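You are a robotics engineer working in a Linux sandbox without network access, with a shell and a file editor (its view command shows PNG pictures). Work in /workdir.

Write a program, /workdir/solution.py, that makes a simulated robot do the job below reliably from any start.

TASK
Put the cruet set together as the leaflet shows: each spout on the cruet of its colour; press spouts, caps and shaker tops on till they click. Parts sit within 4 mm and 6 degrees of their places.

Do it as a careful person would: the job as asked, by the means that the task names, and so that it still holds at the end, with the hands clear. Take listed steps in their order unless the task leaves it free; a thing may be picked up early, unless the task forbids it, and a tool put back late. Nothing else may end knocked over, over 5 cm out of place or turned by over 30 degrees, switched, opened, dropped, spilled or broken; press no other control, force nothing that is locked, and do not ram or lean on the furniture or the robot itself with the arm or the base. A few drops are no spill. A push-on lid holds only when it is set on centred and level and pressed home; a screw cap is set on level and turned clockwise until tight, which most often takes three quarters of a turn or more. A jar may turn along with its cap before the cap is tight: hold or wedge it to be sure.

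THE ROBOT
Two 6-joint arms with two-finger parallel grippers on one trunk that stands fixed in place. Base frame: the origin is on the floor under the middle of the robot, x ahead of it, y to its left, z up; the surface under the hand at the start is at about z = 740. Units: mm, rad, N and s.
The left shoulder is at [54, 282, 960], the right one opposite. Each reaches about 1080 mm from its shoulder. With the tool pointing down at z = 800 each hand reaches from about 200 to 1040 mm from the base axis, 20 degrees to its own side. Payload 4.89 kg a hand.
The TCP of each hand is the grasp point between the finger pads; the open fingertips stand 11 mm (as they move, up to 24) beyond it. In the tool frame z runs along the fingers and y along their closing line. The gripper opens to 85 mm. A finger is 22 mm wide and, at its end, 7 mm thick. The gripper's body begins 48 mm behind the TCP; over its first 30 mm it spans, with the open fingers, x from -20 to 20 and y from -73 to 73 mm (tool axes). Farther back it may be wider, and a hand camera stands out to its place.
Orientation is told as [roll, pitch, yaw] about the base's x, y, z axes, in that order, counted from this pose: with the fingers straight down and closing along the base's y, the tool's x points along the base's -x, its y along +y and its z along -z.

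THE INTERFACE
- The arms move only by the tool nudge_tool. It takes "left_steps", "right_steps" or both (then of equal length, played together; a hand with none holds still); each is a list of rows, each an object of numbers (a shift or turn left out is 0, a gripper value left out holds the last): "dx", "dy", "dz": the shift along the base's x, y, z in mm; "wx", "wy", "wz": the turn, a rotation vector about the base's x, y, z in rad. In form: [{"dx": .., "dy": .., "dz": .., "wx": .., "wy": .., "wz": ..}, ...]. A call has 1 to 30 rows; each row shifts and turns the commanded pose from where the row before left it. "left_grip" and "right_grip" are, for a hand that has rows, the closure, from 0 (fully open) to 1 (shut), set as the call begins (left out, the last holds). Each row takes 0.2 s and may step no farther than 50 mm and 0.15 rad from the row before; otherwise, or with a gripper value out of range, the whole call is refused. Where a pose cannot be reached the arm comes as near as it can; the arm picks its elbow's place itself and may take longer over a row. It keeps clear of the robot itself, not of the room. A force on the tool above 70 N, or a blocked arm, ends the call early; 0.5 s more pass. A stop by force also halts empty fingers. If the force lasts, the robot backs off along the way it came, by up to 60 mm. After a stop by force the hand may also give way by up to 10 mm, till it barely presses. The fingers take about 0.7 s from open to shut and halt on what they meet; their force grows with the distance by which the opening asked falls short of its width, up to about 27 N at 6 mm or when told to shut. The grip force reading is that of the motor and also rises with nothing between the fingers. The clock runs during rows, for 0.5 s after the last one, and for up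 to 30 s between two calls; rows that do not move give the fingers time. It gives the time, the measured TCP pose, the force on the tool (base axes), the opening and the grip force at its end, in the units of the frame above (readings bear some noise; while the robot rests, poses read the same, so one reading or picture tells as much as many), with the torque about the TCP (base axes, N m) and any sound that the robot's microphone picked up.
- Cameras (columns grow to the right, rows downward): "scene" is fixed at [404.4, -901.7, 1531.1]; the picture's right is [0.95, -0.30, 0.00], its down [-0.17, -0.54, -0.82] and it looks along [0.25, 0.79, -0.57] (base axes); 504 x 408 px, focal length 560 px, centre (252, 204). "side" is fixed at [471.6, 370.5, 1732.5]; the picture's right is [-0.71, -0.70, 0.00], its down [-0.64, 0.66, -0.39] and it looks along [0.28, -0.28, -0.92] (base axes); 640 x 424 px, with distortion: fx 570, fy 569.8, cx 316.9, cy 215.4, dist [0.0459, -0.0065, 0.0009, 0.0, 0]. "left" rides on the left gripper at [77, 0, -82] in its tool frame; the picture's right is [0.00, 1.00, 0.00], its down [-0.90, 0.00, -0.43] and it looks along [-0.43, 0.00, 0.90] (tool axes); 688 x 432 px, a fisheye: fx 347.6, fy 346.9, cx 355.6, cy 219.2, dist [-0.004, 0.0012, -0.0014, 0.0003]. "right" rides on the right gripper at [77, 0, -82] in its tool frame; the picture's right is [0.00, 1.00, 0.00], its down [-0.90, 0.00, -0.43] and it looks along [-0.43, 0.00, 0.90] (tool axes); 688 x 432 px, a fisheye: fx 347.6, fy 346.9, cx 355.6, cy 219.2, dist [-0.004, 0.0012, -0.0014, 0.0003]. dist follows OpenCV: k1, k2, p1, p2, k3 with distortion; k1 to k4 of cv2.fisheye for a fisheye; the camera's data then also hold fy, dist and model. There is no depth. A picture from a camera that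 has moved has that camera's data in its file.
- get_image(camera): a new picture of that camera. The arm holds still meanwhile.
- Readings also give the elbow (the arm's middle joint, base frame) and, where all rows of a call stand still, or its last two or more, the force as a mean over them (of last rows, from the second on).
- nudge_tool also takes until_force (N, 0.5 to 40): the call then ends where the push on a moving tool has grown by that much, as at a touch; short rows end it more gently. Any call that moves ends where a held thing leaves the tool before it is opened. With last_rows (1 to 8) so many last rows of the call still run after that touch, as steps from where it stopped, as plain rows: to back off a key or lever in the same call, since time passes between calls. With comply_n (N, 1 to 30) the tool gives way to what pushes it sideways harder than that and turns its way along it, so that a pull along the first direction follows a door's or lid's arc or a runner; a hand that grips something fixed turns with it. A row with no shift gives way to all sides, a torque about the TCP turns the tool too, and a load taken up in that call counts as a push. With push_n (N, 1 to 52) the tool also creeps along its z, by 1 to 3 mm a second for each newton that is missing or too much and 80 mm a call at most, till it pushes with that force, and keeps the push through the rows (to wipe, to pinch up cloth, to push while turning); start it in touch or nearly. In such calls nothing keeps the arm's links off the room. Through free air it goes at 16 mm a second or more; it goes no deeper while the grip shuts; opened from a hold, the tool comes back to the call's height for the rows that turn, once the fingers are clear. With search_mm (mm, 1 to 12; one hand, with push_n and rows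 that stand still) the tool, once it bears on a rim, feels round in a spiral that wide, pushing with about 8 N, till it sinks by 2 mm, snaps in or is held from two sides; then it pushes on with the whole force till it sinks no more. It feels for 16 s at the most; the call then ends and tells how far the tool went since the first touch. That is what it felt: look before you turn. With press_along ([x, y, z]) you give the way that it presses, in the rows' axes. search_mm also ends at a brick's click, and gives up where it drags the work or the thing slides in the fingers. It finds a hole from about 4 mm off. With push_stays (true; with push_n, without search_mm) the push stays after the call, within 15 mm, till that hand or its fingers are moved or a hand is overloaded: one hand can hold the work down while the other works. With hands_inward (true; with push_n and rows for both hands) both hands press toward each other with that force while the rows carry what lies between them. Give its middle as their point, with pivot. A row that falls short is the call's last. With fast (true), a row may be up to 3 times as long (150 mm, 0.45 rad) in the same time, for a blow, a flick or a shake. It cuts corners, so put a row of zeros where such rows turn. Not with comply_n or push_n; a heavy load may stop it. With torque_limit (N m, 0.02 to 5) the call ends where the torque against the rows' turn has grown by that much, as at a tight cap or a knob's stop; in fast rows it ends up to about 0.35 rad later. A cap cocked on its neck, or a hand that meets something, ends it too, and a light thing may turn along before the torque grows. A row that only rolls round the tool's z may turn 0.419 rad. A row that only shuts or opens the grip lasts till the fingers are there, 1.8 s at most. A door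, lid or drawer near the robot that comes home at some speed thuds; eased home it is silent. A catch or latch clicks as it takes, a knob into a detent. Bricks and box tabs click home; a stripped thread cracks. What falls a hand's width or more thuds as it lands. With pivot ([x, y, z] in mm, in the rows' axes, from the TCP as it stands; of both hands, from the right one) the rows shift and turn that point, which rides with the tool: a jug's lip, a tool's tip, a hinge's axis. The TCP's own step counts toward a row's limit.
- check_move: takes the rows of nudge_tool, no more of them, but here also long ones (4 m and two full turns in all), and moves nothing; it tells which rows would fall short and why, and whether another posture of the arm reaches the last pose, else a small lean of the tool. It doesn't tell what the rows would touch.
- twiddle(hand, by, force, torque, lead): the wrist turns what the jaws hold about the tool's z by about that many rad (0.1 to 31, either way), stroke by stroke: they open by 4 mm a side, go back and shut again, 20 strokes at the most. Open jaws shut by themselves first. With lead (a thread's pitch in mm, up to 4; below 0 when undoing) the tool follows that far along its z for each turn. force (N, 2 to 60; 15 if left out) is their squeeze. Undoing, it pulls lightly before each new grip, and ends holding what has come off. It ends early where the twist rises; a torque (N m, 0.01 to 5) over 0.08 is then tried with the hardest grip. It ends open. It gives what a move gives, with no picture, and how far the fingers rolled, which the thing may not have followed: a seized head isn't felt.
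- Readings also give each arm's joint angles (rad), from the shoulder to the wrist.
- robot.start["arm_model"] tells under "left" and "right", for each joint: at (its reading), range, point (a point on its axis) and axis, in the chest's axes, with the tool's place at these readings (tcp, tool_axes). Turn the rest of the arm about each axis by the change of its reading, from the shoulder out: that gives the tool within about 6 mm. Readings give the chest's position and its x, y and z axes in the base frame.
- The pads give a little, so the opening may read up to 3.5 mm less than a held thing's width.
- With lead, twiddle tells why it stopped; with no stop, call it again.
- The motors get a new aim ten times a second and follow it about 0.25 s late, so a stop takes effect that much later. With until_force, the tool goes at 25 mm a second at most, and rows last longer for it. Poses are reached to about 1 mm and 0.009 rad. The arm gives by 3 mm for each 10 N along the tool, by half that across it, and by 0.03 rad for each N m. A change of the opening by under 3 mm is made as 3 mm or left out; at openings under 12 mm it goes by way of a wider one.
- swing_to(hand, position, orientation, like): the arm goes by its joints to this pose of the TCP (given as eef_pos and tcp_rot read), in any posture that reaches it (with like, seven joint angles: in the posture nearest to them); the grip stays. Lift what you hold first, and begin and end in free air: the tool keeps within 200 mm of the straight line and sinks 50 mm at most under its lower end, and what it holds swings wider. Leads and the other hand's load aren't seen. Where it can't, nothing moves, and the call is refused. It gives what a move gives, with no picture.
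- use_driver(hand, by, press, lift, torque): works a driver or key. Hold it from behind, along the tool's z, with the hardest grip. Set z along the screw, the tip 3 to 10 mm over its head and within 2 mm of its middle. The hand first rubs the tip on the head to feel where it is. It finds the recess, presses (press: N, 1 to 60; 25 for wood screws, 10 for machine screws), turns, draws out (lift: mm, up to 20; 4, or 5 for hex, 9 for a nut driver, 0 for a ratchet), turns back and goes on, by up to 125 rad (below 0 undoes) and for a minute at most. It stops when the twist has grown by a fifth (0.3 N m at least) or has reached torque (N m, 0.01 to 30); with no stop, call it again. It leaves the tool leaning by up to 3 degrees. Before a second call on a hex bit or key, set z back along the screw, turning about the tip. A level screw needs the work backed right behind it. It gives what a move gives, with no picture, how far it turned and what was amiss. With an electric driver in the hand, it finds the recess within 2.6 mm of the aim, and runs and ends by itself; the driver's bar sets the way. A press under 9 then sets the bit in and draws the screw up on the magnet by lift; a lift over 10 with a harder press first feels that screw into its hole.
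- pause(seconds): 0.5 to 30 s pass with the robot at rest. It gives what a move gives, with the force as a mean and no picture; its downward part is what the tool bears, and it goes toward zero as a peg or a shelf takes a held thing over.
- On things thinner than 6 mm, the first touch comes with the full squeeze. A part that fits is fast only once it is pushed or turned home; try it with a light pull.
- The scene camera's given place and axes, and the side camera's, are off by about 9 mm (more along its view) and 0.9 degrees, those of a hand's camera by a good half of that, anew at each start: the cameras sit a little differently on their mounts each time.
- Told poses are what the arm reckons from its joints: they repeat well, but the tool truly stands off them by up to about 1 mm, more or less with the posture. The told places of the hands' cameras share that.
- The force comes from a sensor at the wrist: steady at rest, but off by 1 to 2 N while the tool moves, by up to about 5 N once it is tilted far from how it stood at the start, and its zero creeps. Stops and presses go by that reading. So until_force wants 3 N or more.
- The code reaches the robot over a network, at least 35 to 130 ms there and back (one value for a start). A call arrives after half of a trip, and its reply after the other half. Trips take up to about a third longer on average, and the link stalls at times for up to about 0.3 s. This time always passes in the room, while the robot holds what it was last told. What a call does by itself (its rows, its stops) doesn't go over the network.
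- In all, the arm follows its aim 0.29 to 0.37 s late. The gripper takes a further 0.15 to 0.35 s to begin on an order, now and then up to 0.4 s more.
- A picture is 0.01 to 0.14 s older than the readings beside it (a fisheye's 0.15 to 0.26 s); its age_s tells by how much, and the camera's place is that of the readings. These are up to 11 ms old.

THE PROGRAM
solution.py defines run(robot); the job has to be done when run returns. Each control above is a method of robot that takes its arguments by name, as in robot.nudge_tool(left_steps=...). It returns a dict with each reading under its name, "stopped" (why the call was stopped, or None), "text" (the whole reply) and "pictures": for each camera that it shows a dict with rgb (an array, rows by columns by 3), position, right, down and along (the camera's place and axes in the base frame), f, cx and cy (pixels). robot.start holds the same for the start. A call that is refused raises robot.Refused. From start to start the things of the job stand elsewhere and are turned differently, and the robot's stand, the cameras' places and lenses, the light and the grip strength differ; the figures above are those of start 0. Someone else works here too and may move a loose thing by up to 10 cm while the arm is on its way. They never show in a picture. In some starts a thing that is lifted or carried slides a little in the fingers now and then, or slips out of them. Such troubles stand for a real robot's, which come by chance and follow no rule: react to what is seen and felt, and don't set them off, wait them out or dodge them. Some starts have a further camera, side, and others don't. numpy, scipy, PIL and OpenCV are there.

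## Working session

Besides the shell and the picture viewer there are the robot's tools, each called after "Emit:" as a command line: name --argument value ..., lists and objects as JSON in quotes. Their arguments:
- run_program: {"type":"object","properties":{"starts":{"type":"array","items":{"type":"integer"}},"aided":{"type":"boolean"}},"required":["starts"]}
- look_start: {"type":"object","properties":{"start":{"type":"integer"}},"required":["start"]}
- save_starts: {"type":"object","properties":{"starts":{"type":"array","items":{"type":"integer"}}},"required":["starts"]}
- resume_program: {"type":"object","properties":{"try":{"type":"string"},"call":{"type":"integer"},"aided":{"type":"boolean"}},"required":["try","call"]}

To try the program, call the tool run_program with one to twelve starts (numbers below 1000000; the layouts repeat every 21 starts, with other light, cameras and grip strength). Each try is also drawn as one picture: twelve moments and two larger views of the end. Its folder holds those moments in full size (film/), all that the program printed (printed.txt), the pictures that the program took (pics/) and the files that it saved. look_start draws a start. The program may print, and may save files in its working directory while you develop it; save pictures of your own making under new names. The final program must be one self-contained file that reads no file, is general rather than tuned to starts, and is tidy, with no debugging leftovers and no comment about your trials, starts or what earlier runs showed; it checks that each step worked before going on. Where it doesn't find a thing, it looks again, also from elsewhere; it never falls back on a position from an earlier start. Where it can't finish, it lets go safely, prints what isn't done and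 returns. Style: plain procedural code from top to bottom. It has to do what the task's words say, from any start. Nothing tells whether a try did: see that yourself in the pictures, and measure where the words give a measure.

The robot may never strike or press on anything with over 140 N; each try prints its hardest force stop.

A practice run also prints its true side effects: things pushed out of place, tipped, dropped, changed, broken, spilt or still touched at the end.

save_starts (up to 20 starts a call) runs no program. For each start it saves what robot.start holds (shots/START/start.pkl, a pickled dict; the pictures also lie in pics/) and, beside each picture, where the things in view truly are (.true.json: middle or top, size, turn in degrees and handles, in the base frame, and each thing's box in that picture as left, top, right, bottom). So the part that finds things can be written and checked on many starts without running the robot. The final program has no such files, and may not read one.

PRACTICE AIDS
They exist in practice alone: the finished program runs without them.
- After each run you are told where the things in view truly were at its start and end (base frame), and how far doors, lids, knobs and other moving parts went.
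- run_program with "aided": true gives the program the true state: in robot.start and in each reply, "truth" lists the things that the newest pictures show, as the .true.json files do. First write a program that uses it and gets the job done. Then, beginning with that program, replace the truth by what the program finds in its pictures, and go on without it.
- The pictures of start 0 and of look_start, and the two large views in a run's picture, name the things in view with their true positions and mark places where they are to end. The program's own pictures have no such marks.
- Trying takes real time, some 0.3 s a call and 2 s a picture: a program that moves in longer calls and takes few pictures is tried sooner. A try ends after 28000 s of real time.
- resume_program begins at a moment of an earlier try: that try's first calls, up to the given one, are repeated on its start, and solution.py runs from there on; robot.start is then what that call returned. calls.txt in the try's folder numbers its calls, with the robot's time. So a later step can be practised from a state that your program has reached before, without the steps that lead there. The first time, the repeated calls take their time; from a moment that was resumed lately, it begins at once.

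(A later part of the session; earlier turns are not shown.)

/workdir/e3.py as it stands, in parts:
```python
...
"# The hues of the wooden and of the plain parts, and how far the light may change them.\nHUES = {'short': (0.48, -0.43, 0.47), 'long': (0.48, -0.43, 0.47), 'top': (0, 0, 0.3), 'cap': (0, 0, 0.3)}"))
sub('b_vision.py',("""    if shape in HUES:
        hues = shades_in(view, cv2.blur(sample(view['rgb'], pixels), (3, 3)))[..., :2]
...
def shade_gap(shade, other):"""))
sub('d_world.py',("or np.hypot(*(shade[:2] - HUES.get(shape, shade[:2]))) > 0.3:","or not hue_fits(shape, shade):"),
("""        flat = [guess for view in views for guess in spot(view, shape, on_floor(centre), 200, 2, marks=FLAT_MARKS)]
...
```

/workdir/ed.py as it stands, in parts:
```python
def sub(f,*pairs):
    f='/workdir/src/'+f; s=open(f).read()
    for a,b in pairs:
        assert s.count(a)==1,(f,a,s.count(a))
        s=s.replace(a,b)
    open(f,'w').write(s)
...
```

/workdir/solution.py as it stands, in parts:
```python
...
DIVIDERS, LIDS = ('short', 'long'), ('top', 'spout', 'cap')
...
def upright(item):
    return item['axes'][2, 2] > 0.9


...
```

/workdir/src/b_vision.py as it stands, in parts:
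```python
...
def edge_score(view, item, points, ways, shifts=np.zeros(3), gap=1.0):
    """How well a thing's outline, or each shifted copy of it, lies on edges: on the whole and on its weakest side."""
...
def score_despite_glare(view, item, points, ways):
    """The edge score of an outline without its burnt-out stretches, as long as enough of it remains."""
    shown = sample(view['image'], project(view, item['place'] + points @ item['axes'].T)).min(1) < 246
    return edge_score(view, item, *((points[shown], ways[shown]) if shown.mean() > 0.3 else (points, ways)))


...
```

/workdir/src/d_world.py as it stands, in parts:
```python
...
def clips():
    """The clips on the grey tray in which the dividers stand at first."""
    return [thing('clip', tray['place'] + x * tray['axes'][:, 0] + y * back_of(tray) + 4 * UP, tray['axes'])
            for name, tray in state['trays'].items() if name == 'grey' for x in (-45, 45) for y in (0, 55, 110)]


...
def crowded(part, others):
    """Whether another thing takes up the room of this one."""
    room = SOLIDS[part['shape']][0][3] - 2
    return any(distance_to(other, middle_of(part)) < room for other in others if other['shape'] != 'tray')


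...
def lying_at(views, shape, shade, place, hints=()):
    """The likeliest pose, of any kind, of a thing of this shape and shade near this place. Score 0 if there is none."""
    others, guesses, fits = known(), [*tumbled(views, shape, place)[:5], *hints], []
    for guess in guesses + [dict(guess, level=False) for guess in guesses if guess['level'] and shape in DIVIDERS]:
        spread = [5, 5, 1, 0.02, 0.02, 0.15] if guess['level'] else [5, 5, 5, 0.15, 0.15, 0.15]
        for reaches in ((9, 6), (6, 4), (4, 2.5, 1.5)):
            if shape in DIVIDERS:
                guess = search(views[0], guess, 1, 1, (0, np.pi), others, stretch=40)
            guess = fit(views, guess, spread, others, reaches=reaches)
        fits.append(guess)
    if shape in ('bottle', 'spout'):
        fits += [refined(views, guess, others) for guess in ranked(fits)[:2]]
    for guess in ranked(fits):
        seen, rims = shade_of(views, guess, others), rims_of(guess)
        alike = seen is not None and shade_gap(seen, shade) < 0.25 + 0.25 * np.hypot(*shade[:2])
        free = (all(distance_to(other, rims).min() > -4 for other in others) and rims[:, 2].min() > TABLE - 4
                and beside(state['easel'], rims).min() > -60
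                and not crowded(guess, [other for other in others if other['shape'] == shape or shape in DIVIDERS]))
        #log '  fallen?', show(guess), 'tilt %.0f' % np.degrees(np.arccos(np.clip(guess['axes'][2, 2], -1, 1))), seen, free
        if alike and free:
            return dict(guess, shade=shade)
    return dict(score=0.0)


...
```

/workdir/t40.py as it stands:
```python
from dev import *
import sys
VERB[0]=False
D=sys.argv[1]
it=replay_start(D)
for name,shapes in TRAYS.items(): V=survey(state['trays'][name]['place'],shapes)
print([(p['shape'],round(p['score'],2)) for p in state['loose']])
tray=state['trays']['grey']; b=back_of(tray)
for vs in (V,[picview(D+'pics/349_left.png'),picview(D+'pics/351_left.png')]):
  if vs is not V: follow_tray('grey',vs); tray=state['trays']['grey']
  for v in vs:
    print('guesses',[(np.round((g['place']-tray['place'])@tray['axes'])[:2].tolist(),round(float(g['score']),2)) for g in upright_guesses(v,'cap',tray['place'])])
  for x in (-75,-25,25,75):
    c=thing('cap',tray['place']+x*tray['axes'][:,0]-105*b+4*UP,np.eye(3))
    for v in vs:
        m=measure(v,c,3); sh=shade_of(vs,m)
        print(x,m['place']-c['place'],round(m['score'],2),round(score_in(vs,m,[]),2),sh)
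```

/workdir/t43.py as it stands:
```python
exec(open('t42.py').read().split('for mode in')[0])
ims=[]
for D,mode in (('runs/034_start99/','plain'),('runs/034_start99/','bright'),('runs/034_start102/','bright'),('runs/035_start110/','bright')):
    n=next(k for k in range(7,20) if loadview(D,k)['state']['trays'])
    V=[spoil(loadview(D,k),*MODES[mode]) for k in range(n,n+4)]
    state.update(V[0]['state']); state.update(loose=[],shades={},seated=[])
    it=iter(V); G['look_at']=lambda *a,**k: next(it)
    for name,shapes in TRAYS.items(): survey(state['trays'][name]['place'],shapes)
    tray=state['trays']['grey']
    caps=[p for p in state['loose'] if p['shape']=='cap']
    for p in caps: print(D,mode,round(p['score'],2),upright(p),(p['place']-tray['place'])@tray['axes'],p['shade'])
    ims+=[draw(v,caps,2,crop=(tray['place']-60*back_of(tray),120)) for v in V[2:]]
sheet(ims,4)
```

View /workdir/v/a.png

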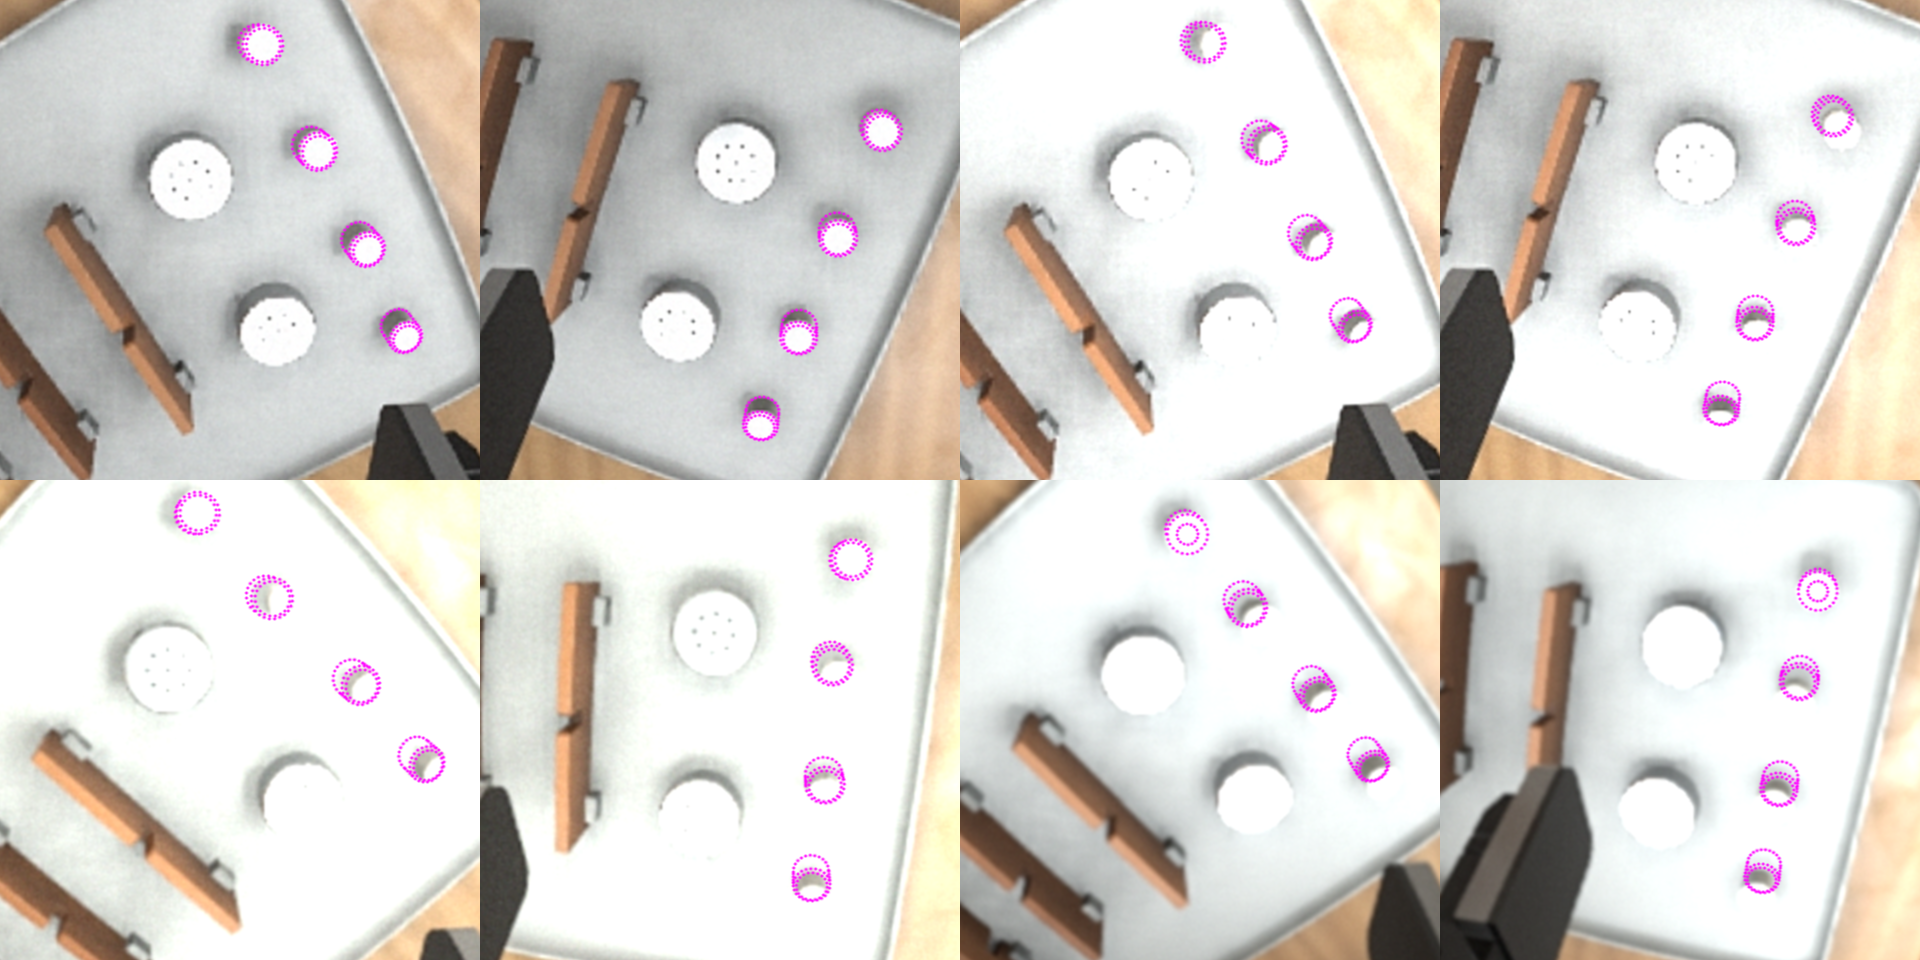

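```bash
cd /workdir && python3 - <<'E'
from ed import *
sub('b_vision.py',('''    """The edge score of an outline without its burnt-out stretches, as long as enough of it remains."""''','''    """The edge score of an upright thing without the burnt-out stretches of its outline, if enough of it remains."""'''),
("""    return edge_score(view, item, *((points[shown], ways[shown]) if shown.mean() > 0.3 else (points, ways)))
""","""    if upright(item) and shown.mean() > 0.3:
        points, ways = points[shown], ways[shown]
    return edge_score(view, item, points, ways)
"""))
E
python3 build.py; awk 'length>120' solution.py; export OMP_NUM_THREADS=1; python3 t43.py | tail -4 & python3 t40.py runs/040_start116/ | head -1; wait; cat t32.py
```

```text
[('bottle', 0.41), ('bottle', 0.4), ('bottle', 0.38), ('bottle', 0.37), ('bottle', 0.35), ('bottle', 0.33), ('spout', 0.36), ('spout', 0.35), ('spout', 0.3), ('spout', 0.27), ('long', 0.49), ('short', 0.47), ('short', 0.44), ('top', 0.3), ('top', 0.26), ('cap', 0.28), ('cap', 0.25), ('cap', 0.24), ('cap', 0.24)]
runs/035_start110/ bright 0.26 True [-74.4  110.85   4.  ] [0.   0.   0.44]
runs/035_start110/ bright 0.16 True [ 63.97 111.21   4.  ] [ 0.   -0.05 -0.08]
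runs/035_start110/ bright 0.11 True [ 16.39 110.99   4.  ] [-0.   -0.04  0.16]
runs/035_start110/ bright 0.08 True [-34.69 110.55   4.  ] [-0.02 -0.01  0.18]
from t29 import *
from multiprocessing import Pool
def desc(p,c): return '%.2f d%3.0f t%3.0f'%(p['score'],np.linalg.norm(middle_of(p)-c['truth']),np.degrees(np.arccos(np.clip(p['axes'][2,2],-1,1)))) if p['score'] else 'none'
def job(c):
    views=setup(c); shape=c['shape']; shade=state['shades'].get((shape,c['colour']))
    if shade is None: return ''
    t=time.time(); gs=fallen_guesses(views,shape,shade,c['place'])
    s=f"{c['D'].split('/')[3]} {c['colour']} {shape} t{c['tilt']}: far "+' ; '.join(desc(g,c) for g in gs)+' (%.0fs)'%(time.time()-t)
    for k in range(c['found']):
        near=[loadview(c['D'],n) for n in c['views'][2+3*k:5+3*k]]
        # where the near views were aimed
        v=near[0]; aim=v['eye']+v['tool']@(200*np.array([-0.31,0,0.95]))
        ray=v['tool']@np.array([-0.31,0,0.95]); aim=v['eye']+ray*(c['truth'][2]-v['eye'][2])/ray[2]
        hints=[g for g in gs if np.linalg.norm(project(v,middle_of(g))-[355,250])<110]
        s+=' | near '+desc(lying_at(near,shape,shade,middle_of(hints[0]) if hints else aim,hints[:1]),c)
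    return s
if __name__=='__main__':
  cnt={}; C=[]
  for c in cases:
    key=(c['D'],c['shape'],tuple(np.round(c['truth']/15))); cnt[key]=cnt.get(key,0)+1
    if cnt[key]<=2 and c['shape'] in sys.argv[1:] and not('107' in c['D'] and c['colour']=='black') and c['tilt']>10 and not(c['shape']!='bottle' and '/02' in c['D']) and not(c['colour']=='white'): C.append(c)
  with Pool(2) as P:
    for s in P.imap(job,C): print(s,flush=True)
```

```bash
cd /workdir && python3 - <<'E'
from ed import *
sub('d_world.py',("""                and not crowded(guess, [other for other in others if other['shape'] == shape or shape in DIVIDERS]))""",
"""                and not crowded(guess, [other for other in others if other['shape'] == shape or shape in DIVIDERS])
                and not (shape == 'cap' and crowded(guess, clips())))"""))
E
python3 build.py; awk 'length>120' solution.py; diff solution_0040.py solution.py; cp solution.py solution_0042.py; cp -r src src_0042
```

```text
67c67
< # How well a standing part has to show to be believed, where it is expected and elsewhere.
---
> # How well a standing part has to show to be believed, where it is expected (glare may hide much) and elsewhere.
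69c69
<                  'top': (0.17, 0.28), 'spout': (0.17, 0.28), 'cap': (0.17, 0.31)}
---
>                  'top': (0.08, 0.28), 'spout': (0.17, 0.28), 'cap': (0.08, 0.31)}
355a356,363
> def score_despite_glare(view, item, points, ways):
>     """The edge score of an upright thing without the burnt-out stretches of its outline, if enough of it remains."""
>     shown = sample(view['image'], project(view, item['place'] + points @ item['axes'].T)).min(1) < 246
>     if upright(item) and shown.mean() > 0.3:
>         points, ways = points[shown], ways[shown]
>     return edge_score(view, item, points, ways)
> 
> 
389c397
<     scores = [edge_score(view, found, points, ways) for view, points, ways in outlines]
---
>     scores = [score_despite_glare(view, found, points, ways) for view, points, ways in outlines]
873c881,882
<     for guess in spot(view, shape, on_floor(centre), 200, len(still_wanted(shape)) + 5, tray):
---
>     count = len(still_wanted(shape)) + (14 if shape == 'cap' else 5)
>     for guess in spot(view, shape, on_floor(centre), 200, count, tray):
888c897
< def standing(views, shape, centre, old):
---
> def standing(views, shape, centre, old, expecting):
893c902
<     first_sight = any(kind_of(step) not in state['shades'] for step in still_wanted(shape))
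---
>     in_the_way = others + clips() * (shape not in DIVIDERS)
901c910
<             if shade is None or crowded(guess, others) or not hue_fits(shape, shade):
---
>             if shade is None or crowded(guess, in_the_way) or not hue_fits(shape, shade):
903c912
<             needed = expected if first_sight and tray_under(guess['place']) else unexpected
---
>             needed = expected if expecting and tray_under(guess['place']) else unexpected
911c920
< def survey(centre, shapes, yaw=0.0):
---
> def survey(centre, shapes, yaw=0.0, expecting=True):
920c929
<         for part in ranked(standing(views, shape, centre, old)):
---
>         for part in ranked(standing(views, shape, centre, old, expecting)):
988c997,998
<                 and not crowded(guess, [other for other in others if other['shape'] == shape or shape in DIVIDERS]))
---
>                 and not crowded(guess, [other for other in others if other['shape'] == shape or shape in DIVIDERS])
>                 and not (shape == 'cap' and crowded(guess, clips())))
1053c1063
<             views = survey(place, TRAYS[home], -0.5 * (state['searches'] % 4))
---
>             views = survey(place, TRAYS[home], -0.5 * (state['searches'] % 4), expecting=kind not in state['shades'])
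1056a1067,1068
>     if missing(kind) and state['trays']:
>         survey(state['trays'][home]['place'], [step['shape']], -0.5 * (state['searches'] % 4))
```

Emit:
run_program --starts '[116,122,123,124,125,126,127,128,129,130,131,132]' --aided false

```text
start 116: the program ran to its end; ended at 574 s after 375 calls; force stops 0; side effects: none; picture: runs/042_start116/film.png
truly, at the start (base frame, mm): marble cruet stand middle [778.0, 175.0, 763.0], turned -30.0 degrees; short divider middle [1034.0, 376.0, 761.0], turned -133.0 degrees; short divider middle [1074.0, 339.0, 761.0], turned -133.0 degrees; long divider middle [1115.0, 301.0, 761.0], turned -133.0 degrees; brown soy cruet middle [731.0, -47.0, 788.0], turned -128.0 degrees; blue vinegar cruet middle [663.0, -101.0, 788.0], turned 42.0 degrees; yellow patis cruet middle [633.0, -174.0, 788.0], turned -128.0 degrees; red ketchup cruet middle [668.0, 2.0, 788.0], turned -128.0 degrees; square salt shaker middle [594.0, -47.0, 788.0], turned 14.0 degrees; square pepper shaker middle [570.0, -124.0, 788.0], turned -128.0 degrees; brown cruet spout middle [518.0, -20.0, 760.0], turned -128.0 degrees; white spout cap middle [1005.0, 504.0, 752.0], turned -133.0 degrees; blue cruet spout middle [590.0, 72.0, 760.0], turned -128.0 degrees; white spout cap middle [971.0, 467.0, 752.0], turned -133.0 degrees; yellow cruet spout middle [497.0, -101.0, 760.0], turned -2.0 degrees; white spout cap middle [937.0, 431.0, 752.0], turned -133.0 degrees
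truly, at the end (base frame, mm): marble cruet stand middle [778.0, 175.0, 763.0], turned -30.0 degrees; short divider middle [802.0, 162.0, 769.0], turned -120.0 degrees; short divider middle [753.0, 189.0, 769.0], turned -120.0 degrees; long divider middle [777.0, 176.0, 769.0], turned -30.0 degrees; brown soy cruet middle [813.0, 123.0, 796.0], turned -120.0 degrees; blue vinegar cruet middle [716.0, 179.0, 796.0], turned 60.0 degrees; yellow patis cruet middle [841.0, 172.0, 796.0], turned -120.0 degrees; red ketchup cruet middle [743.0, 227.0, 796.0], turned -120.0 degrees; square salt shaker middle [792.0, 200.0, 796.0], turned 56.0 degrees; square pepper shaker middle [765.0, 151.0, 796.0], turned -120.0 degrees; brown cruet spout middle [813.0, 123.0, 844.0], turned -116.0 degrees; white spout cap middle [743.0, 227.0, 858.0], turned -149.0 degrees; blue cruet spout middle [716.0, 179.0, 844.0], turned -113.0 degrees; white spout cap middle [841.0, 172.0, 858.0], turned -149.0 degrees; yellow cruet spout middle [841.0, 172.0, 844.0], turned 42.0 degrees; white spout cap middle [716.0, 179.0, 858.0], turned -149.0 degrees
The cruet set is put together.

start 122: the program ran to its end; ended at 589 s after 374 calls; force stops 0; side effects: none; picture: runs/042_start122/film.png
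truly, at the start (base frame, mm): marble cruet stand middle [832.0, 31.0, 763.0], turned -58.0 degrees; short divider middle [1009.0, 228.0, 761.0], turned -135.0 degrees; short divider middle [1048.0, 190.0, 761.0], turned -135.0 degrees; long divider middle [1087.0, 151.0, 761.0], turned -135.0 degrees; brown soy cruet middle [739.0, -127.0, 788.0], turned -128.0 degrees; blue vinegar cruet middle [689.0, -190.0, 788.0], turned -128.0 degrees; yellow patis cruet middle [640.0, -253.0, 788.0], turned -128.0 degrees; red ketchup cruet middle [676.0, -78.0, 788.0], turned -128.0 degrees; square salt shaker middle [626.0, -141.0, 788.0], turned -128.0 degrees; square pepper shaker middle [577.0, -204.0, 788.0], turned -128.0 degrees; brown cruet spout middle [512.0, -84.0, 760.0], turned 107.0 degrees; white spout cap middle [985.0, 358.0, 752.0], turned -135.0 degrees; blue cruet spout middle [597.0, -8.0, 760.0], turned -128.0 degrees; white spout cap middle [950.0, 322.0, 752.0], turned -135.0 degrees; yellow cruet spout middle [515.0, -171.0, 760.0], turned -35.0 degrees; white spout cap middle [914.0, 287.0, 752.0], turned -135.0 degrees
truly, at the end (base frame, mm): marble cruet stand middle [832.0, 31.0, 763.0], turned -58.0 degrees; short divider middle [847.0, 7.0, 769.0], turned -148.0 degrees; short divider middle [817.0, 55.0, 769.0], turned -148.0 degrees; long divider middle [832.0, 31.0, 769.0], turned 122.0 degrees; brown soy cruet middle [838.0, -31.0, 796.0], turned -147.0 degrees; blue vinegar cruet middle [778.0, 64.0, 796.0], turned -147.0 degrees; yellow patis cruet middle [885.0, -2.0, 796.0], turned -57.0 degrees; red ketchup cruet middle [826.0, 93.0, 796.0], turned -57.0 degrees; square salt shaker middle [856.0, 46.0, 796.0], turned -148.0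 degrees; square pepper shaker middle [808.0, 16.0, 796.0], turned -148.0 degrees; brown cruet spout middle [838.0, -31.0, 844.0], turned 123.0 degrees; white spout cap middle [826.0, 93.0, 858.0], turned -148.0 degrees; blue cruet spout middle [778.0, 64.0, 844.0], turned -140.0 degrees; white spout cap middle [885.0, -2.0, 858.0], turned -148.0 degrees; yellow cruet spout middle [885.0, -2.0, 844.0], turned -18.0 degrees; white spout cap middle [778.0, 64.0, 858.0], turned -147.0 degrees
The cruet set is put together.

start 123: the program ran to its end; ended at 593 s after 373 calls; force stops 0; side effects: none; picture: runs/042_start123/film.png
truly, at the start (base frame, mm): marble cruet stand middle [761.0, 98.0, 763.0], turned -59.0 degrees; short divider middle [972.0, 266.0, 761.0], turned -136.0 degrees; short divider middle [1010.0, 227.0, 761.0], turned -136.0 degrees; long divider middle [1049.0, 187.0, 761.0], turned -136.0 degrees; brown soy cruet middle [727.0, -129.0, 788.0], turned -136.0 degrees; blue vinegar cruet middle [670.0, -185.0, 788.0], turned -136.0 degrees; yellow patis cruet middle [613.0, -240.0, 788.0], turned -136.0 degrees; red ketchup cruet middle [671.0, -71.0, 788.0], turned -136.0 degrees; square salt shaker middle [614.0, -127.0, 788.0], turned -136.0 degrees; square pepper shaker middle [557.0, -183.0, 788.0], turned -136.0 degrees; brown cruet spout middle [520.0, -72.0, 760.0], turned -136.0 degrees; white spout cap middle [950.0, 396.0, 752.0], turned -136.0 degrees; blue cruet spout middle [603.0, 9.0, 760.0], turned -136.0 degrees; white spout cap middle [914.0, 361.0, 752.0], turned -136.0 degrees; yellow cruet spout middle [485.0, -141.0, 760.0], turned 168.0 degrees; white spout cap middle [879.0, 326.0,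 752.0], turned -136.0 degrees
truly, at the end (base frame, mm): marble cruet stand middle [761.0, 98.0, 763.0], turned -59.0 degrees; short divider middle [776.0, 73.0, 769.0], turned -149.0 degrees; short divider middle [747.0, 122.0, 769.0], turned -148.0 degrees; long divider middle [761.0, 97.0, 769.0], turned -59.0 degrees; brown soy cruet middle [766.0, 35.0, 796.0], turned -149.0 degrees; blue vinegar cruet middle [708.0, 130.0, 796.0], turned -148.0 degrees; yellow patis cruet middle [814.0, 64.0, 796.0], turned -58.0 degrees; red ketchup cruet middle [756.0, 160.0, 796.0], turned -149.0 degrees; square salt shaker middle [785.0, 112.0, 796.0], turned -149.0 degrees; square pepper shaker middle [737.0, 83.0, 796.0], turned -150.0 degrees; brown cruet spout middle [766.0, 35.0, 844.0], turned -149.0 degrees; white spout cap middle [756.0, 160.0, 858.0], turned -149.0 degrees; blue cruet spout middle [708.0, 130.0, 844.0], turned -149.0 degrees; white spout cap middle [814.0, 64.0, 858.0], turned -148.0 degrees; yellow cruet spout middle [814.0, 64.0, 844.0], turned -176.0 degrees; white spout cap middle [708.0, 130.0, 858.0], turned -149.0 degrees
The cruet set is put together.

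start 124: the program ran to its end; ended at 633 s after 290 calls; force stops 0; side effects: none; picture: runs/042_start124/film.png
truly, at the start (base frame, mm): marble cruet stand middle [785.0, 122.0, 763.0], turned 114.0 degrees; short divider middle [1009.0, 289.0, 761.0], turned -146.0 degrees; short divider middle [1040.0, 244.0, 761.0], turned -146.0 degrees; long divider middle [1071.0, 199.0, 761.0], turned -146.0 degrees; brown soy cruet middle [706.0, -106.0, 788.0], turned -135.0 degrees; blue vinegar cruet middle [649.0, -162.0, 788.0], turned -135.0 degrees; yellow patis cruet middle [593.0, -219.0, 788.0], turned -135.0 degrees; red ketchup cruet middle [649.0, -49.0, 788.0], turned -135.0 degrees; square salt shaker middle [593.0, -106.0, 788.0], turned -135.0 degrees; square pepper shaker middle [518.0, -148.0, 788.0], turned -89.0 degrees; brown cruet spout middle [498.0, -52.0, 760.0], turned -135.0 degrees; white spout cap middle [1010.0, 421.0, 752.0], turned -146.0 degrees; blue cruet spout middle [580.0, 30.0, 760.0], turned -135.0 degrees; white spout cap middle [969.0, 392.0, 752.0], turned -146.0 degrees; yellow cruet spout middle [457.0, -93.0, 760.0], turned -135.0 degrees; white spout cap middle [927.0, 364.0, 752.0], turned -146.0 degrees
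truly, at the end (base frame, mm): marble cruet stand middle [785.0, 122.0, 763.0], turned 114.0 degrees; short divider middle [796.0, 96.0, 769.0], turned -156.0 degrees; short divider middle [774.0, 147.0, 769.0], turned -156.0 degrees; long divider middle [785.0, 122.0, 769.0], turned -66.0 degrees; brown soy cruet middle [781.0, 58.0, 796.0], turned -157.0 degrees; blue vinegar cruet middle [736.0, 161.0, 796.0], turned -156.0 degrees; yellow patis cruet middle [833.0, 82.0, 796.0], turned -66.0 degrees; red ketchup cruet middle [649.0, -142.0, 776.0], turned 179.0 degrees; square salt shaker middle [811.0, 132.0, 796.0], turned -157.0 degrees; square pepper shaker middle [760.0, 111.0, 796.0], turned -66.0 degrees; brown cruet spout middle [498.0, -52.0, 760.0], turned -135.0 degrees; white spout cap middle [1010.0, 420.0, 752.0], turned -146.0 degrees; blue cruet spout middle [580.0, 30.0, 760.0], turned -135.0 degrees; white spout cap middle [968.0, 392.0, 752.0], turned -146.0 degrees; yellow cruet spout middle [457.0, -93.0, 760.0], turned -135.0 degrees; white spout cap middle [927.0, 364.0, 752.0], turned -146.0 degrees
Not done: red bottle, brown spout, blue spout, yellow spout, red spout, brown spout cap, blue spout cap, yellow spout cap, red spout cap.

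start 125: the program ran to its end; ended at 537 s after 341 calls; force stops 0; side effects: none; picture: runs/042_start125/film.png
truly, at the start (base frame, mm): marble cruet stand middle [505.0, 527.0, 763.0], turned 177.0 degrees; short divider middle [466.0, 822.0, 761.0], turned -97.0 degrees; short divider middle [520.0, 816.0, 761.0], turned -97.0 degrees; long divider middle [575.0, 809.0, 761.0], turned -97.0 degrees; brown soy cruet middle [563.0, 313.0, 788.0], turned -94.0 degrees; blue vinegar cruet middle [557.0, 233.0, 788.0], turned -94.0 degrees; yellow patis cruet middle [551.0, 154.0, 788.0], turned -94.0 degrees; red ketchup cruet middle [483.0, 319.0, 788.0], turned -94.0 degrees; square salt shaker middle [490.0, 219.0, 788.0], turned 173.0 degrees; square pepper shaker middle [472.0, 159.0, 788.0], turned -94.0 degrees; brown cruet spout middle [329.0, 202.0, 760.0], turned 51.0 degrees; white spout cap middle [367.0, 909.0, 752.0], turned -97.0 degrees; blue cruet spout middle [379.0, 333.0, 760.0], turned -94.0 degrees; white spout cap middle [361.0, 859.0, 752.0], turned -97.0 degrees; yellow cruet spout middle [402.0, 147.0, 760.0], turned 137.0 degrees; white spout cap middle [356.0, 810.0, 752.0], turned -97.0 degrees
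truly, at the end (base frame, mm): marble cruet stand middle [505.0, 527.0, 763.0], turned 177.0 degrees; short divider middle [533.0, 525.0, 769.0], turned -93.0 degrees; short divider middle [477.0, 528.0, 769.0], turned -93.0 degrees; long divider middle [505.0, 527.0, 769.0], turned 177.0 degrees; brown soy cruet middle [560.0, 494.0, 796.0], turned -92.0 degrees; blue vinegar cruet middle [448.0, 502.0, 796.0], turned -93.0 degrees; yellow patis cruet middle [561.0, 552.0, 796.0], turned -3.0 degrees; red ketchup cruet middle [451.0, 558.0, 796.0], turned -93.0 degrees; square salt shaker middle [508.0, 555.0, 796.0], turned 177.0 degrees; square pepper shaker middle [505.0, 499.0, 796.0], turned -4.0 degrees; brown cruet spout middle [560.0, 494.0, 844.0], turned 95.0 degrees; white spout cap middle [451.0, 558.0, 858.0], turned -128.0 degrees; blue cruet spout middle [448.0, 502.0, 844.0], turned -81.0 degrees; white spout cap middle [561.0, 552.0, 858.0], turned -129.0 degrees; yellow cruet spout middle [561.0, 552.0, 844.0], turned 180.0 degrees; white spout cap middle [448.0, 502.0, 858.0], turned -128.0 degrees
The cruet set is put together.

start 126: the program ran to its end; ended at 672 s after 405 calls; force stops 0; side effects: none; picture: runs/042_start126/film.png
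truly, at the start (base frame, mm): marble cruet stand middle [794.0, 96.0, 763.0], turned 143.0 degrees; short divider middle [974.0, 265.0, 761.0], turned -129.0 degrees; short divider middle [1017.0, 231.0, 761.0], turned -129.0 degrees; long divider middle [1060.0, 196.0, 761.0], turned -129.0 degrees; brown soy cruet middle [726.0, -127.0, 788.0], turned -136.0 degrees; blue vinegar cruet middle [669.0, -183.0, 788.0], turned -136.0 degrees; yellow patis cruet middle [605.0, -245.0, 788.0], turned 180.0 degrees; red ketchup cruet middle [670.0, -70.0, 788.0], turned -136.0 degrees; square salt shaker middle [613.0, -126.0, 788.0], turned -136.0 degrees; square pepper shaker middle [556.0, -181.0, 788.0], turned -136.0 degrees; brown cruet spout middle [474.0, -72.0, 760.0], turned -27.0 degrees; white spout cap middle [936.0, 391.0, 752.0], turned -129.0 degrees; blue cruet spout middle [602.0, 10.0, 760.0], turned -136.0 degrees; white spout cap middle [905.0, 352.0, 752.0], turned -129.0 degrees; yellow cruet spout middle [491.0, -139.0, 760.0], turned 55.0 degrees; white spout cap middle [874.0, 313.0, 752.0], turned -129.0 degrees
truly, at the end (base frame, mm): marble cruet stand middle [794.0, 96.0, 763.0], turned 143.0 degrees; short divider middle [817.0, 79.0, 769.0], turned -127.0 degrees; short divider middle [772.0, 113.0, 769.0], turned -127.0 degrees; long divider middle [794.0, 97.0, 769.0], turned -37.0 degrees; brown soy cruet middle [822.0, 40.0, 796.0], turned -128.0 degrees; blue vinegar cruet middle [733.0, 107.0, 796.0], turned -127.0 degrees; yellow patis cruet middle [856.0, 84.0, 796.0], turned -128.0 degrees; red ketchup cruet middle [767.0, 152.0, 796.0], turned -127.0 degrees; square salt shaker middle [812.0, 119.0, 796.0], turned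 -127.0 degrees; square pepper shaker middle [778.0, 74.0, 796.0], turned -127.0 degrees; brown cruet spout middle [822.0, 40.0, 844.0], turned -6.0 degrees; white spout cap middle [767.0, 152.0, 858.0], turned -152.0 degrees; blue cruet spout middle [733.0, 107.0, 844.0], turned -134.0 degrees; white spout cap middle [856.0, 84.0, 858.0], turned -152.0 degrees; yellow cruet spout middle [856.0, 84.0, 844.0], turned 52.0 degrees; white spout cap middle [733.0, 107.0, 858.0], turned -152.0 degrees
The cruet set is put together.

start 127: the program ran to its end; ended at 582 s after 352 calls; force stops 0; side effects: none; picture: runs/042_start127/film.png
truly, at the start (base frame, mm): marble cruet stand middle [443.0, 574.0, 763.0], turned -137.0 degrees; short divider middle [475.0, 875.0, 761.0], turned -97.0 degrees; short divider middle [530.0, 868.0, 761.0], turned -97.0 degrees; long divider middle [584.0, 861.0, 761.0], turned -97.0 degrees; brown soy cruet middle [511.0, 378.0, 788.0], turned -85.0 degrees; blue vinegar cruet middle [535.0, 311.0, 788.0], turned 102.0 degrees; yellow patis cruet middle [539.0, 211.0, 788.0], turned 121.0 degrees; red ketchup cruet middle [432.0, 371.0, 788.0], turned -85.0 degrees; square salt shaker middle [439.0, 291.0, 788.0], turned -85.0 degrees; square pepper shaker middle [409.0, 214.0, 788.0], turned 123.0 degrees; brown cruet spout middle [337.0, 252.0, 760.0], turned -85.0 degrees; white spout cap middle [378.0, 964.0, 752.0], turned -97.0 degrees; blue cruet spout middle [326.0, 368.0, 760.0], turned -85.0 degrees; white spout cap middle [371.0, 914.0, 752.0], turned -97.0 degrees; yellow cruet spout middle [342.0, 195.0, 760.0], turned -85.0 degrees; white spout cap middle [365.0, 865.0, 752.0], turned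 -97.0 degrees
truly, at the end (base frame, mm): marble cruet stand middle [443.0, 574.0, 763.0], turned -137.0 degrees; short divider middle [423.0, 555.0, 769.0], turned -47.0 degrees; short divider middle [463.0, 593.0, 769.0], turned -47.0 degrees; long divider middle [443.0, 575.0, 769.0], turned -137.0 degrees; brown soy cruet middle [384.0, 556.0, 796.0], turned -46.0 degrees; blue vinegar cruet middle [464.0, 633.0, 796.0], turned 132.0 degrees; yellow patis cruet middle [421.0, 516.0, 796.0], turned 133.0 degrees; red ketchup cruet middle [503.0, 592.0, 796.0], turned -47.0 degrees; square salt shaker middle [462.0, 554.0, 796.0], turned -47.0 degrees; square pepper shaker middle [424.0, 595.0, 796.0], turned -137.0 degrees; brown cruet spout middle [384.0, 556.0, 844.0], turned -41.0 degrees; white spout cap middle [503.0, 592.0, 858.0], turned -130.0 degrees; blue cruet spout middle [464.0, 633.0, 844.0], turned -57.0 degrees; white spout cap middle [421.0, 516.0, 858.0], turned -130.0 degrees; yellow cruet spout middle [421.0, 516.0, 844.0], turned -27.0 degrees; white spout cap middle [464.0, 633.0, 858.0], turned -129.0 degrees
The cruet set is put together.

start 128: the program ran to its end; ended at 583 s after 378 calls; force stops 0; side effects: none; picture: runs/042_start128/film.png
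truly, at the start (base frame, mm): marble cruet stand middle [713.0, 14.0, 763.0], turned 169.0 degrees; short divider middle [989.0, 215.0, 761.0], turned -134.0 degrees; short divider middle [1029.0, 177.0, 761.0], turned -134.0 degrees; long divider middle [1069.0, 139.0, 761.0], turned -134.0 degrees; brown soy cruet middle [676.0, -229.0, 788.0], turned -132.0 degrees; blue vinegar cruet middle [622.0, -289.0, 788.0], turned -132.0 degrees; yellow patis cruet middle [584.0, -341.0, 788.0], turned 51.0 degrees; red ketchup cruet middle [617.0, -176.0, 788.0], turned -132.0 degrees; square salt shaker middle [563.0, -235.0, 788.0], turned -132.0 degrees; square pepper shaker middle [509.0, -294.0, 788.0], turned -132.0 degrees; brown cruet spout middle [466.0, -185.0, 760.0], turned -132.0 degrees; white spout cap middle [963.0, 344.0, 752.0], turned -134.0 degrees; blue cruet spout middle [544.0, -100.0, 760.0], turned -132.0 degrees; white spout cap middle [929.0, 308.0, 752.0], turned -134.0 degrees; yellow cruet spout middle [406.0, -224.0, 760.0], turned -14.0 degrees; white spout cap middle [894.0, 271.0, 752.0], turned -134.0 degrees
truly, at the end (base frame, mm): marble cruet stand middle [713.0, 14.0, 763.0], turned 169.0 degrees; short divider middle [741.0, 9.0, 769.0], turned -101.0 degrees; short divider middle [685.0, 19.0, 769.0], turned -101.0 degrees; long divider middle [712.0, 14.0, 769.0], turned -11.0 degrees; brown soy cruet middle [762.0, -23.0, 796.0], turned -102.0 degrees; blue vinegar cruet middle [653.0, -2.0, 796.0], turned -102.0 degrees; yellow patis cruet middle [774.0, 32.0, 796.0], turned 80.0 degrees; red ketchup cruet middle [664.0, 51.0, 796.0], turned -101.0 degrees; square salt shaker middle [719.0, 41.0, 796.0], turned -101.0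 degrees; square pepper shaker middle [708.0, -13.0, 796.0], turned -101.0 degrees; brown cruet spout middle [762.0, -23.0, 844.0], turned -100.0 degrees; white spout cap middle [663.0, 51.0, 858.0], turned -163.0 degrees; blue cruet spout middle [653.0, -2.0, 844.0], turned -101.0 degrees; white spout cap middle [774.0, 32.0, 858.0], turned -146.0 degrees; yellow cruet spout middle [774.0, 32.0, 844.0], turned 35.0 degrees; white spout cap middle [653.0, -2.0, 858.0], turned -164.0 degrees
The cruet set is put together.

start 129: the program ran to its end; ended at 609 s after 356 calls; force stops 0; side effects: none; picture: runs/042_start129/film.png
truly, at the start (base frame, mm): marble cruet stand middle [447.0, 520.0, 763.0], turned -92.0 degrees; short divider middle [460.0, 810.0, 761.0], turned -101.0 degrees; short divider middle [514.0, 800.0, 761.0], turned -101.0 degrees; long divider middle [568.0, 789.0, 761.0], turned -101.0 degrees; brown soy cruet middle [532.0, 332.0, 788.0], turned -88.0 degrees; blue vinegar cruet middle [535.0, 252.0, 788.0], turned -88.0 degrees; yellow patis cruet middle [539.0, 172.0, 788.0], turned -88.0 degrees; red ketchup cruet middle [452.0, 329.0, 788.0], turned -88.0 degrees; square salt shaker middle [467.0, 245.0, 788.0], turned 89.0 degrees; square pepper shaker middle [459.0, 169.0, 788.0], turned -88.0 degrees; brown cruet spout middle [352.0, 215.0, 760.0], turned -88.0 degrees; white spout cap middle [368.0, 903.0, 752.0], turned -101.0 degrees; blue cruet spout middle [347.0, 331.0, 760.0], turned -88.0 degrees; white spout cap middle [359.0, 854.0, 752.0], turned -101.0 degrees; yellow cruet spout middle [397.0, 167.0, 760.0], turned -173.0 degrees; white spout cap middle [350.0, 805.0, 752.0], turned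 -101.0 degrees
truly, at the end (base frame, mm): marble cruet stand middle [447.0, 520.0, 763.0], turned -92.0 degrees; short divider middle [446.0, 492.0, 769.0], turned 178.0 degrees; short divider middle [449.0, 548.0, 769.0], turned 178.0 degrees; long divider middle [447.0, 520.0, 769.0], turned -92.0 degrees; brown soy cruet middle [418.0, 466.0, 796.0], turned -92.0 degrees; blue vinegar cruet middle [422.0, 577.0, 796.0], turned -2.0 degrees; yellow patis cruet middle [474.0, 464.0, 796.0], turned -92.0 degrees; red ketchup cruet middle [479.0, 575.0, 796.0], turned -92.0 degrees; square salt shaker middle [475.0, 519.0, 796.0], turned 88.0 degrees; square pepper shaker middle [420.0, 521.0, 796.0], turned -2.0 degrees; brown cruet spout middle [418.0, 466.0, 844.0], turned -45.0 degrees; white spout cap middle [479.0, 575.0, 858.0], turned -132.0 degrees; blue cruet spout middle [422.0, 577.0, 844.0], turned -60.0 degrees; white spout cap middle [474.0, 464.0, 858.0], turned -148.0 degrees; yellow cruet spout middle [474.0, 464.0, 844.0], turned -130.0 degrees; white spout cap middle [422.0, 577.0, 858.0], turned -133.0 degrees
The cruet set is put together.

start 130: the program ran to its end; ended at 559 s after 343 calls; force stops 0; side effects: none; picture: runs/042_start130/film.png
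truly, at the start (base frame, mm): marble cruet stand middle [430.0, 514.0, 763.0], turned -46.0 degrees; short divider middle [456.0, 825.0, 761.0], turned -78.0 degrees; short divider middle [510.0, 836.0, 761.0], turned -78.0 degrees; long divider middle [563.0, 847.0, 761.0], turned -78.0 degrees; brown soy cruet middle [540.0, 315.0, 788.0], turned -88.0 degrees; blue vinegar cruet middle [535.0, 221.0, 788.0], turned 165.0 degrees; yellow patis cruet middle [547.0, 156.0, 788.0], turned -88.0 degrees; red ketchup cruet middle [460.0, 312.0, 788.0], turned -88.0 degrees; square salt shaker middle [463.0, 232.0, 788.0], turned -88.0 degrees; square pepper shaker middle [467.0, 152.0, 788.0], turned -88.0 degrees; brown cruet spout middle [381.0, 204.0, 760.0], turned 86.0 degrees; white spout cap middle [335.0, 875.0, 752.0], turned -78.0 degrees; blue cruet spout middle [355.0, 315.0, 760.0], turned -88.0 degrees; white spout cap middle [345.0, 827.0, 752.0], turned -78.0 degrees; yellow cruet spout middle [362.0, 141.0, 760.0], turned -88.0 degrees; white spout cap middle [355.0, 778.0, 752.0], turned -78.0 degrees
truly, at the end (base frame, mm): marble cruet stand middle [430.0, 514.0, 763.0], turned -46.0 degrees; short divider middle [450.0, 493.0, 769.0], turned -136.0 degrees; short divider middle [411.0, 534.0, 769.0], turned -136.0 degrees; long divider middle [430.0, 514.0, 769.0], turned -46.0 degrees; brown soy cruet middle [448.0, 455.0, 796.0], turned -46.0 degrees; blue vinegar cruet middle [371.0, 535.0, 796.0], turned -136.0 degrees; yellow patis cruet middle [488.0, 493.0, 796.0], turned -46.0 degrees; red ketchup cruet middle [412.0, 573.0, 796.0], turned -46.0 degrees; square salt shaker middle [451.0, 533.0, 796.0], turned -46.0 degrees; square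 pepper shaker middle [410.0, 495.0, 796.0], turned -45.0 degrees; brown cruet spout middle [448.0, 455.0, 844.0], turned 130.0 degrees; white spout cap middle [412.0, 573.0, 858.0], turned -109.0 degrees; blue cruet spout middle [371.0, 535.0, 844.0], turned -58.0 degrees; white spout cap middle [488.0, 493.0, 858.0], turned -123.0 degrees; yellow cruet spout middle [488.0, 493.0, 844.0], turned -29.0 degrees; white spout cap middle [371.0, 535.0, 858.0], turned -109.0 degrees
The cruet set is put together.

start 131: the program ran to its end; ended at 614 s after 388 calls; force stops 0; side effects: none; picture: runs/042_start131/film.png
truly, at the start (base frame, mm): marble cruet stand middle [839.0, 172.0, 763.0], turned 164.0 degrees; short divider middle [1020.0, 394.0, 761.0], turned -133.0 degrees; short divider middle [1060.0, 357.0, 761.0], turned -133.0 degrees; long divider middle [1101.0, 320.0, 761.0], turned -133.0 degrees; brown soy cruet middle [739.0, -9.0, 788.0], turned -135.0 degrees; blue vinegar cruet middle [682.0, -65.0, 788.0], turned -135.0 degrees; yellow patis cruet middle [625.0, -121.0, 788.0], turned -135.0 degrees; red ketchup cruet middle [682.0, 48.0, 788.0], turned -135.0 degrees; square salt shaker middle [620.0, -17.0, 788.0], turned 51.0 degrees; square pepper shaker middle [569.0, -65.0, 788.0], turned -135.0 degrees; brown cruet spout middle [465.0, 28.0, 760.0], turned 128.0 degrees; white spout cap middle [992.0, 523.0, 752.0], turned -133.0 degrees; blue cruet spout middle [613.0, 127.0, 760.0], turned -135.0 degrees; white spout cap middle [958.0, 486.0, 752.0], turned -133.0 degrees; yellow cruet spout middle [516.0, -27.0, 760.0], turned 120.0 degrees; white spout cap middle [924.0, 449.0, 752.0], turned -133.0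 degrees
truly, at the end (base frame, mm): marble cruet stand middle [839.0, 172.0, 763.0], turned 164.0 degrees; short divider middle [866.0, 164.0, 769.0], turned -106.0 degrees; short divider middle [812.0, 180.0, 769.0], turned -106.0 degrees; long divider middle [839.0, 172.0, 769.0], turned -16.0 degrees; brown soy cruet middle [886.0, 129.0, 796.0], turned -106.0 degrees; blue vinegar cruet middle [778.0, 160.0, 796.0], turned -106.0 degrees; yellow patis cruet middle [901.0, 184.0, 796.0], turned -106.0 degrees; red ketchup cruet middle [793.0, 214.0, 796.0], turned -106.0 degrees; square salt shaker middle [847.0, 199.0, 796.0], turned 74.0 degrees; square pepper shaker middle [832.0, 145.0, 796.0], turned -106.0 degrees; brown cruet spout middle [886.0, 129.0, 844.0], turned 155.0 degrees; white spout cap middle [793.0, 214.0, 858.0], turned -150.0 degrees; blue cruet spout middle [778.0, 160.0, 844.0], turned -137.0 degrees; white spout cap middle [901.0, 184.0, 858.0], turned -150.0 degrees; yellow cruet spout middle [901.0, 184.0, 844.0], turned 149.0 degrees; white spout cap middle [778.0, 160.0, 858.0], turned -151.0 degrees
The cruet set is put together.

start 132: the program ran to its end; ended at 644 s after 387 calls; force stops 0; side effects: none; picture: runs/042_start132/film.png
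truly, at the start (base frame, mm): marble cruet stand middle [863.0, 18.0, 763.0], turned -137.0 degrees; short divider middle [1028.0, 252.0, 761.0], turned -138.0 degrees; short divider middle [1065.0, 212.0, 761.0], turned -138.0 degrees; long divider middle [1102.0, 171.0, 761.0], turned -138.0 degrees; brown soy cruet middle [757.0, -156.0, 788.0], turned -135.0 degrees; blue vinegar cruet middle [700.0, -212.0, 788.0], turned -135.0 degrees; yellow patis cruet middle [643.0, -269.0, 788.0], turned -135.0 degrees; red ketchup cruet middle [700.0, -99.0, 788.0], turned -135.0 degrees; square salt shaker middle [626.0, -114.0, 788.0], turned 134.0 degrees; square pepper shaker middle [587.0, -212.0, 788.0], turned -135.0 degrees; brown cruet spout middle [486.0, -105.0, 760.0], turned -170.0 degrees; white spout cap middle [1011.0, 383.0, 752.0], turned -138.0 degrees; blue cruet spout middle [631.0, -20.0, 760.0], turned -135.0 degrees; white spout cap middle [974.0, 349.0, 752.0], turned -138.0 degrees; yellow cruet spout middle [571.0, -49.0, 760.0], turned -56.0 degrees; white spout cap middle [937.0, 316.0, 752.0], turned -138.0 degrees
truly, at the end (base frame, mm): marble cruet stand middle [863.0, 18.0, 763.0], turned -137.0 degrees; short divider middle [842.0, -1.0, 769.0], turned 133.0 degrees; short divider middle [883.0, 37.0, 769.0], turned 133.0 degrees; long divider middle [862.0, 18.0, 769.0], turned -137.0 degrees; brown soy cruet middle [803.0, 1.0, 796.0], turned -137.0 degrees; blue vinegar cruet middle [885.0, 76.0, 796.0], turned -137.0 degrees; yellow patis cruet middle [841.0, -40.0, 796.0], turned -137.0 degrees; red ketchup cruet middle [924.0, 36.0, 796.0], turned -137.0 degrees; square salt shaker middle [882.0, -2.0, 796.0], turned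 133.0 degrees; square pepper shaker middle [844.0, 38.0, 796.0], turned -137.0 degrees; brown cruet spout middle [803.0, 1.0, 844.0], turned -128.0 degrees; white spout cap middle [924.0, 36.0, 858.0], turned -157.0 degrees; blue cruet spout middle [885.0, 76.0, 844.0], turned -112.0 degrees; white spout cap middle [841.0, -40.0, 858.0], turned -171.0 degrees; yellow cruet spout middle [841.0, -40.0, 844.0], turned -45.0 degrees; white spout cap middle [885.0, 76.0, 858.0], turned -154.0 degrees
The cruet set is put together.
```

```bash
cd /workdir; sed -n '205,290p' runs/042_start124/calls.txt | awk '{printf "%s:%s:%s ", $1,$2,substr($4,1,1)}'; ls runs/042_start124/pics | grep left.png | cut -c1-3 | tr '\n' ' '
```

```text
205:358.4:p 206:360.3:n 207:360.4:g 208:363.4:n 209:363.5:g 210:375.9:n 211:376.0:g 212:379.0:n 213:379.1:g 214:383.1:n 215:383.1:g 216:393.2:n 217:393.2:g 218:396.2:n 219:396.3:g 220:409.0:n 221:409.1:g 222:412.1:n 223:412.1:g 224:416.1:n 225:416.2:g 226:427.3:n 227:427.3:g 228:430.3:n 229:430.4:g 230:442.0:n 231:442.1:g 232:445.1:n 233:445.1:g 234:449.1:n 235:449.2:g 236:462.0:n 237:462.0:g 238:465.0:n 239:465.1:g 240:478.0:n 241:478.1:g 242:481.1:n 243:481.2:g 244:485.2:n 245:485.2:g 246:495.8:n 247:495.8:g 248:498.8:n 249:498.9:g 250:511.2:n 251:511.3:g 252:514.3:n 253:514.4:g 254:518.4:n 255:518.5:g 256:529.6:n 257:529.6:g 258:532.6:n 259:532.7:g 260:544.3:n 261:544.4:g 262:547.4:n 263:547.5:g 264:551.5:n 265:551.5:g 266:562.3:n 267:562.4:g 268:565.4:n 269:565.5:g 270:576.4:n 271:576.5:g 272:579.5:n 273:579.6:g 274:583.6:n 275:583.6:g 276:596.0:n 277:596.1:g 278:599.1:n 279:599.1:g 280:610.5:n 281:610.6:g 282:613.6:n 283:613.6:g 284:617.6:n 285:617.7:g 286:627.8:n 287:627.9:g 288:631.1:n 289:631.1:g 290:632.6:n 000 004 006 009 012 014 017 020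 022 025 028 030 041 049 051 057 060 067 070 076 078 086 088 094 097 106 109 116 122 124 131 137 139 146 155 166 173 181 192 199 204 207 213 219 221 228 233 235 244 246 249 251 253 255 258 260 262 264 267 269 271 273 275 278 280 282 284 286 289 291 293 295 297 300 302 304 306 308 311 313 315 317 319 322 324 326 328 330 333 335 
```

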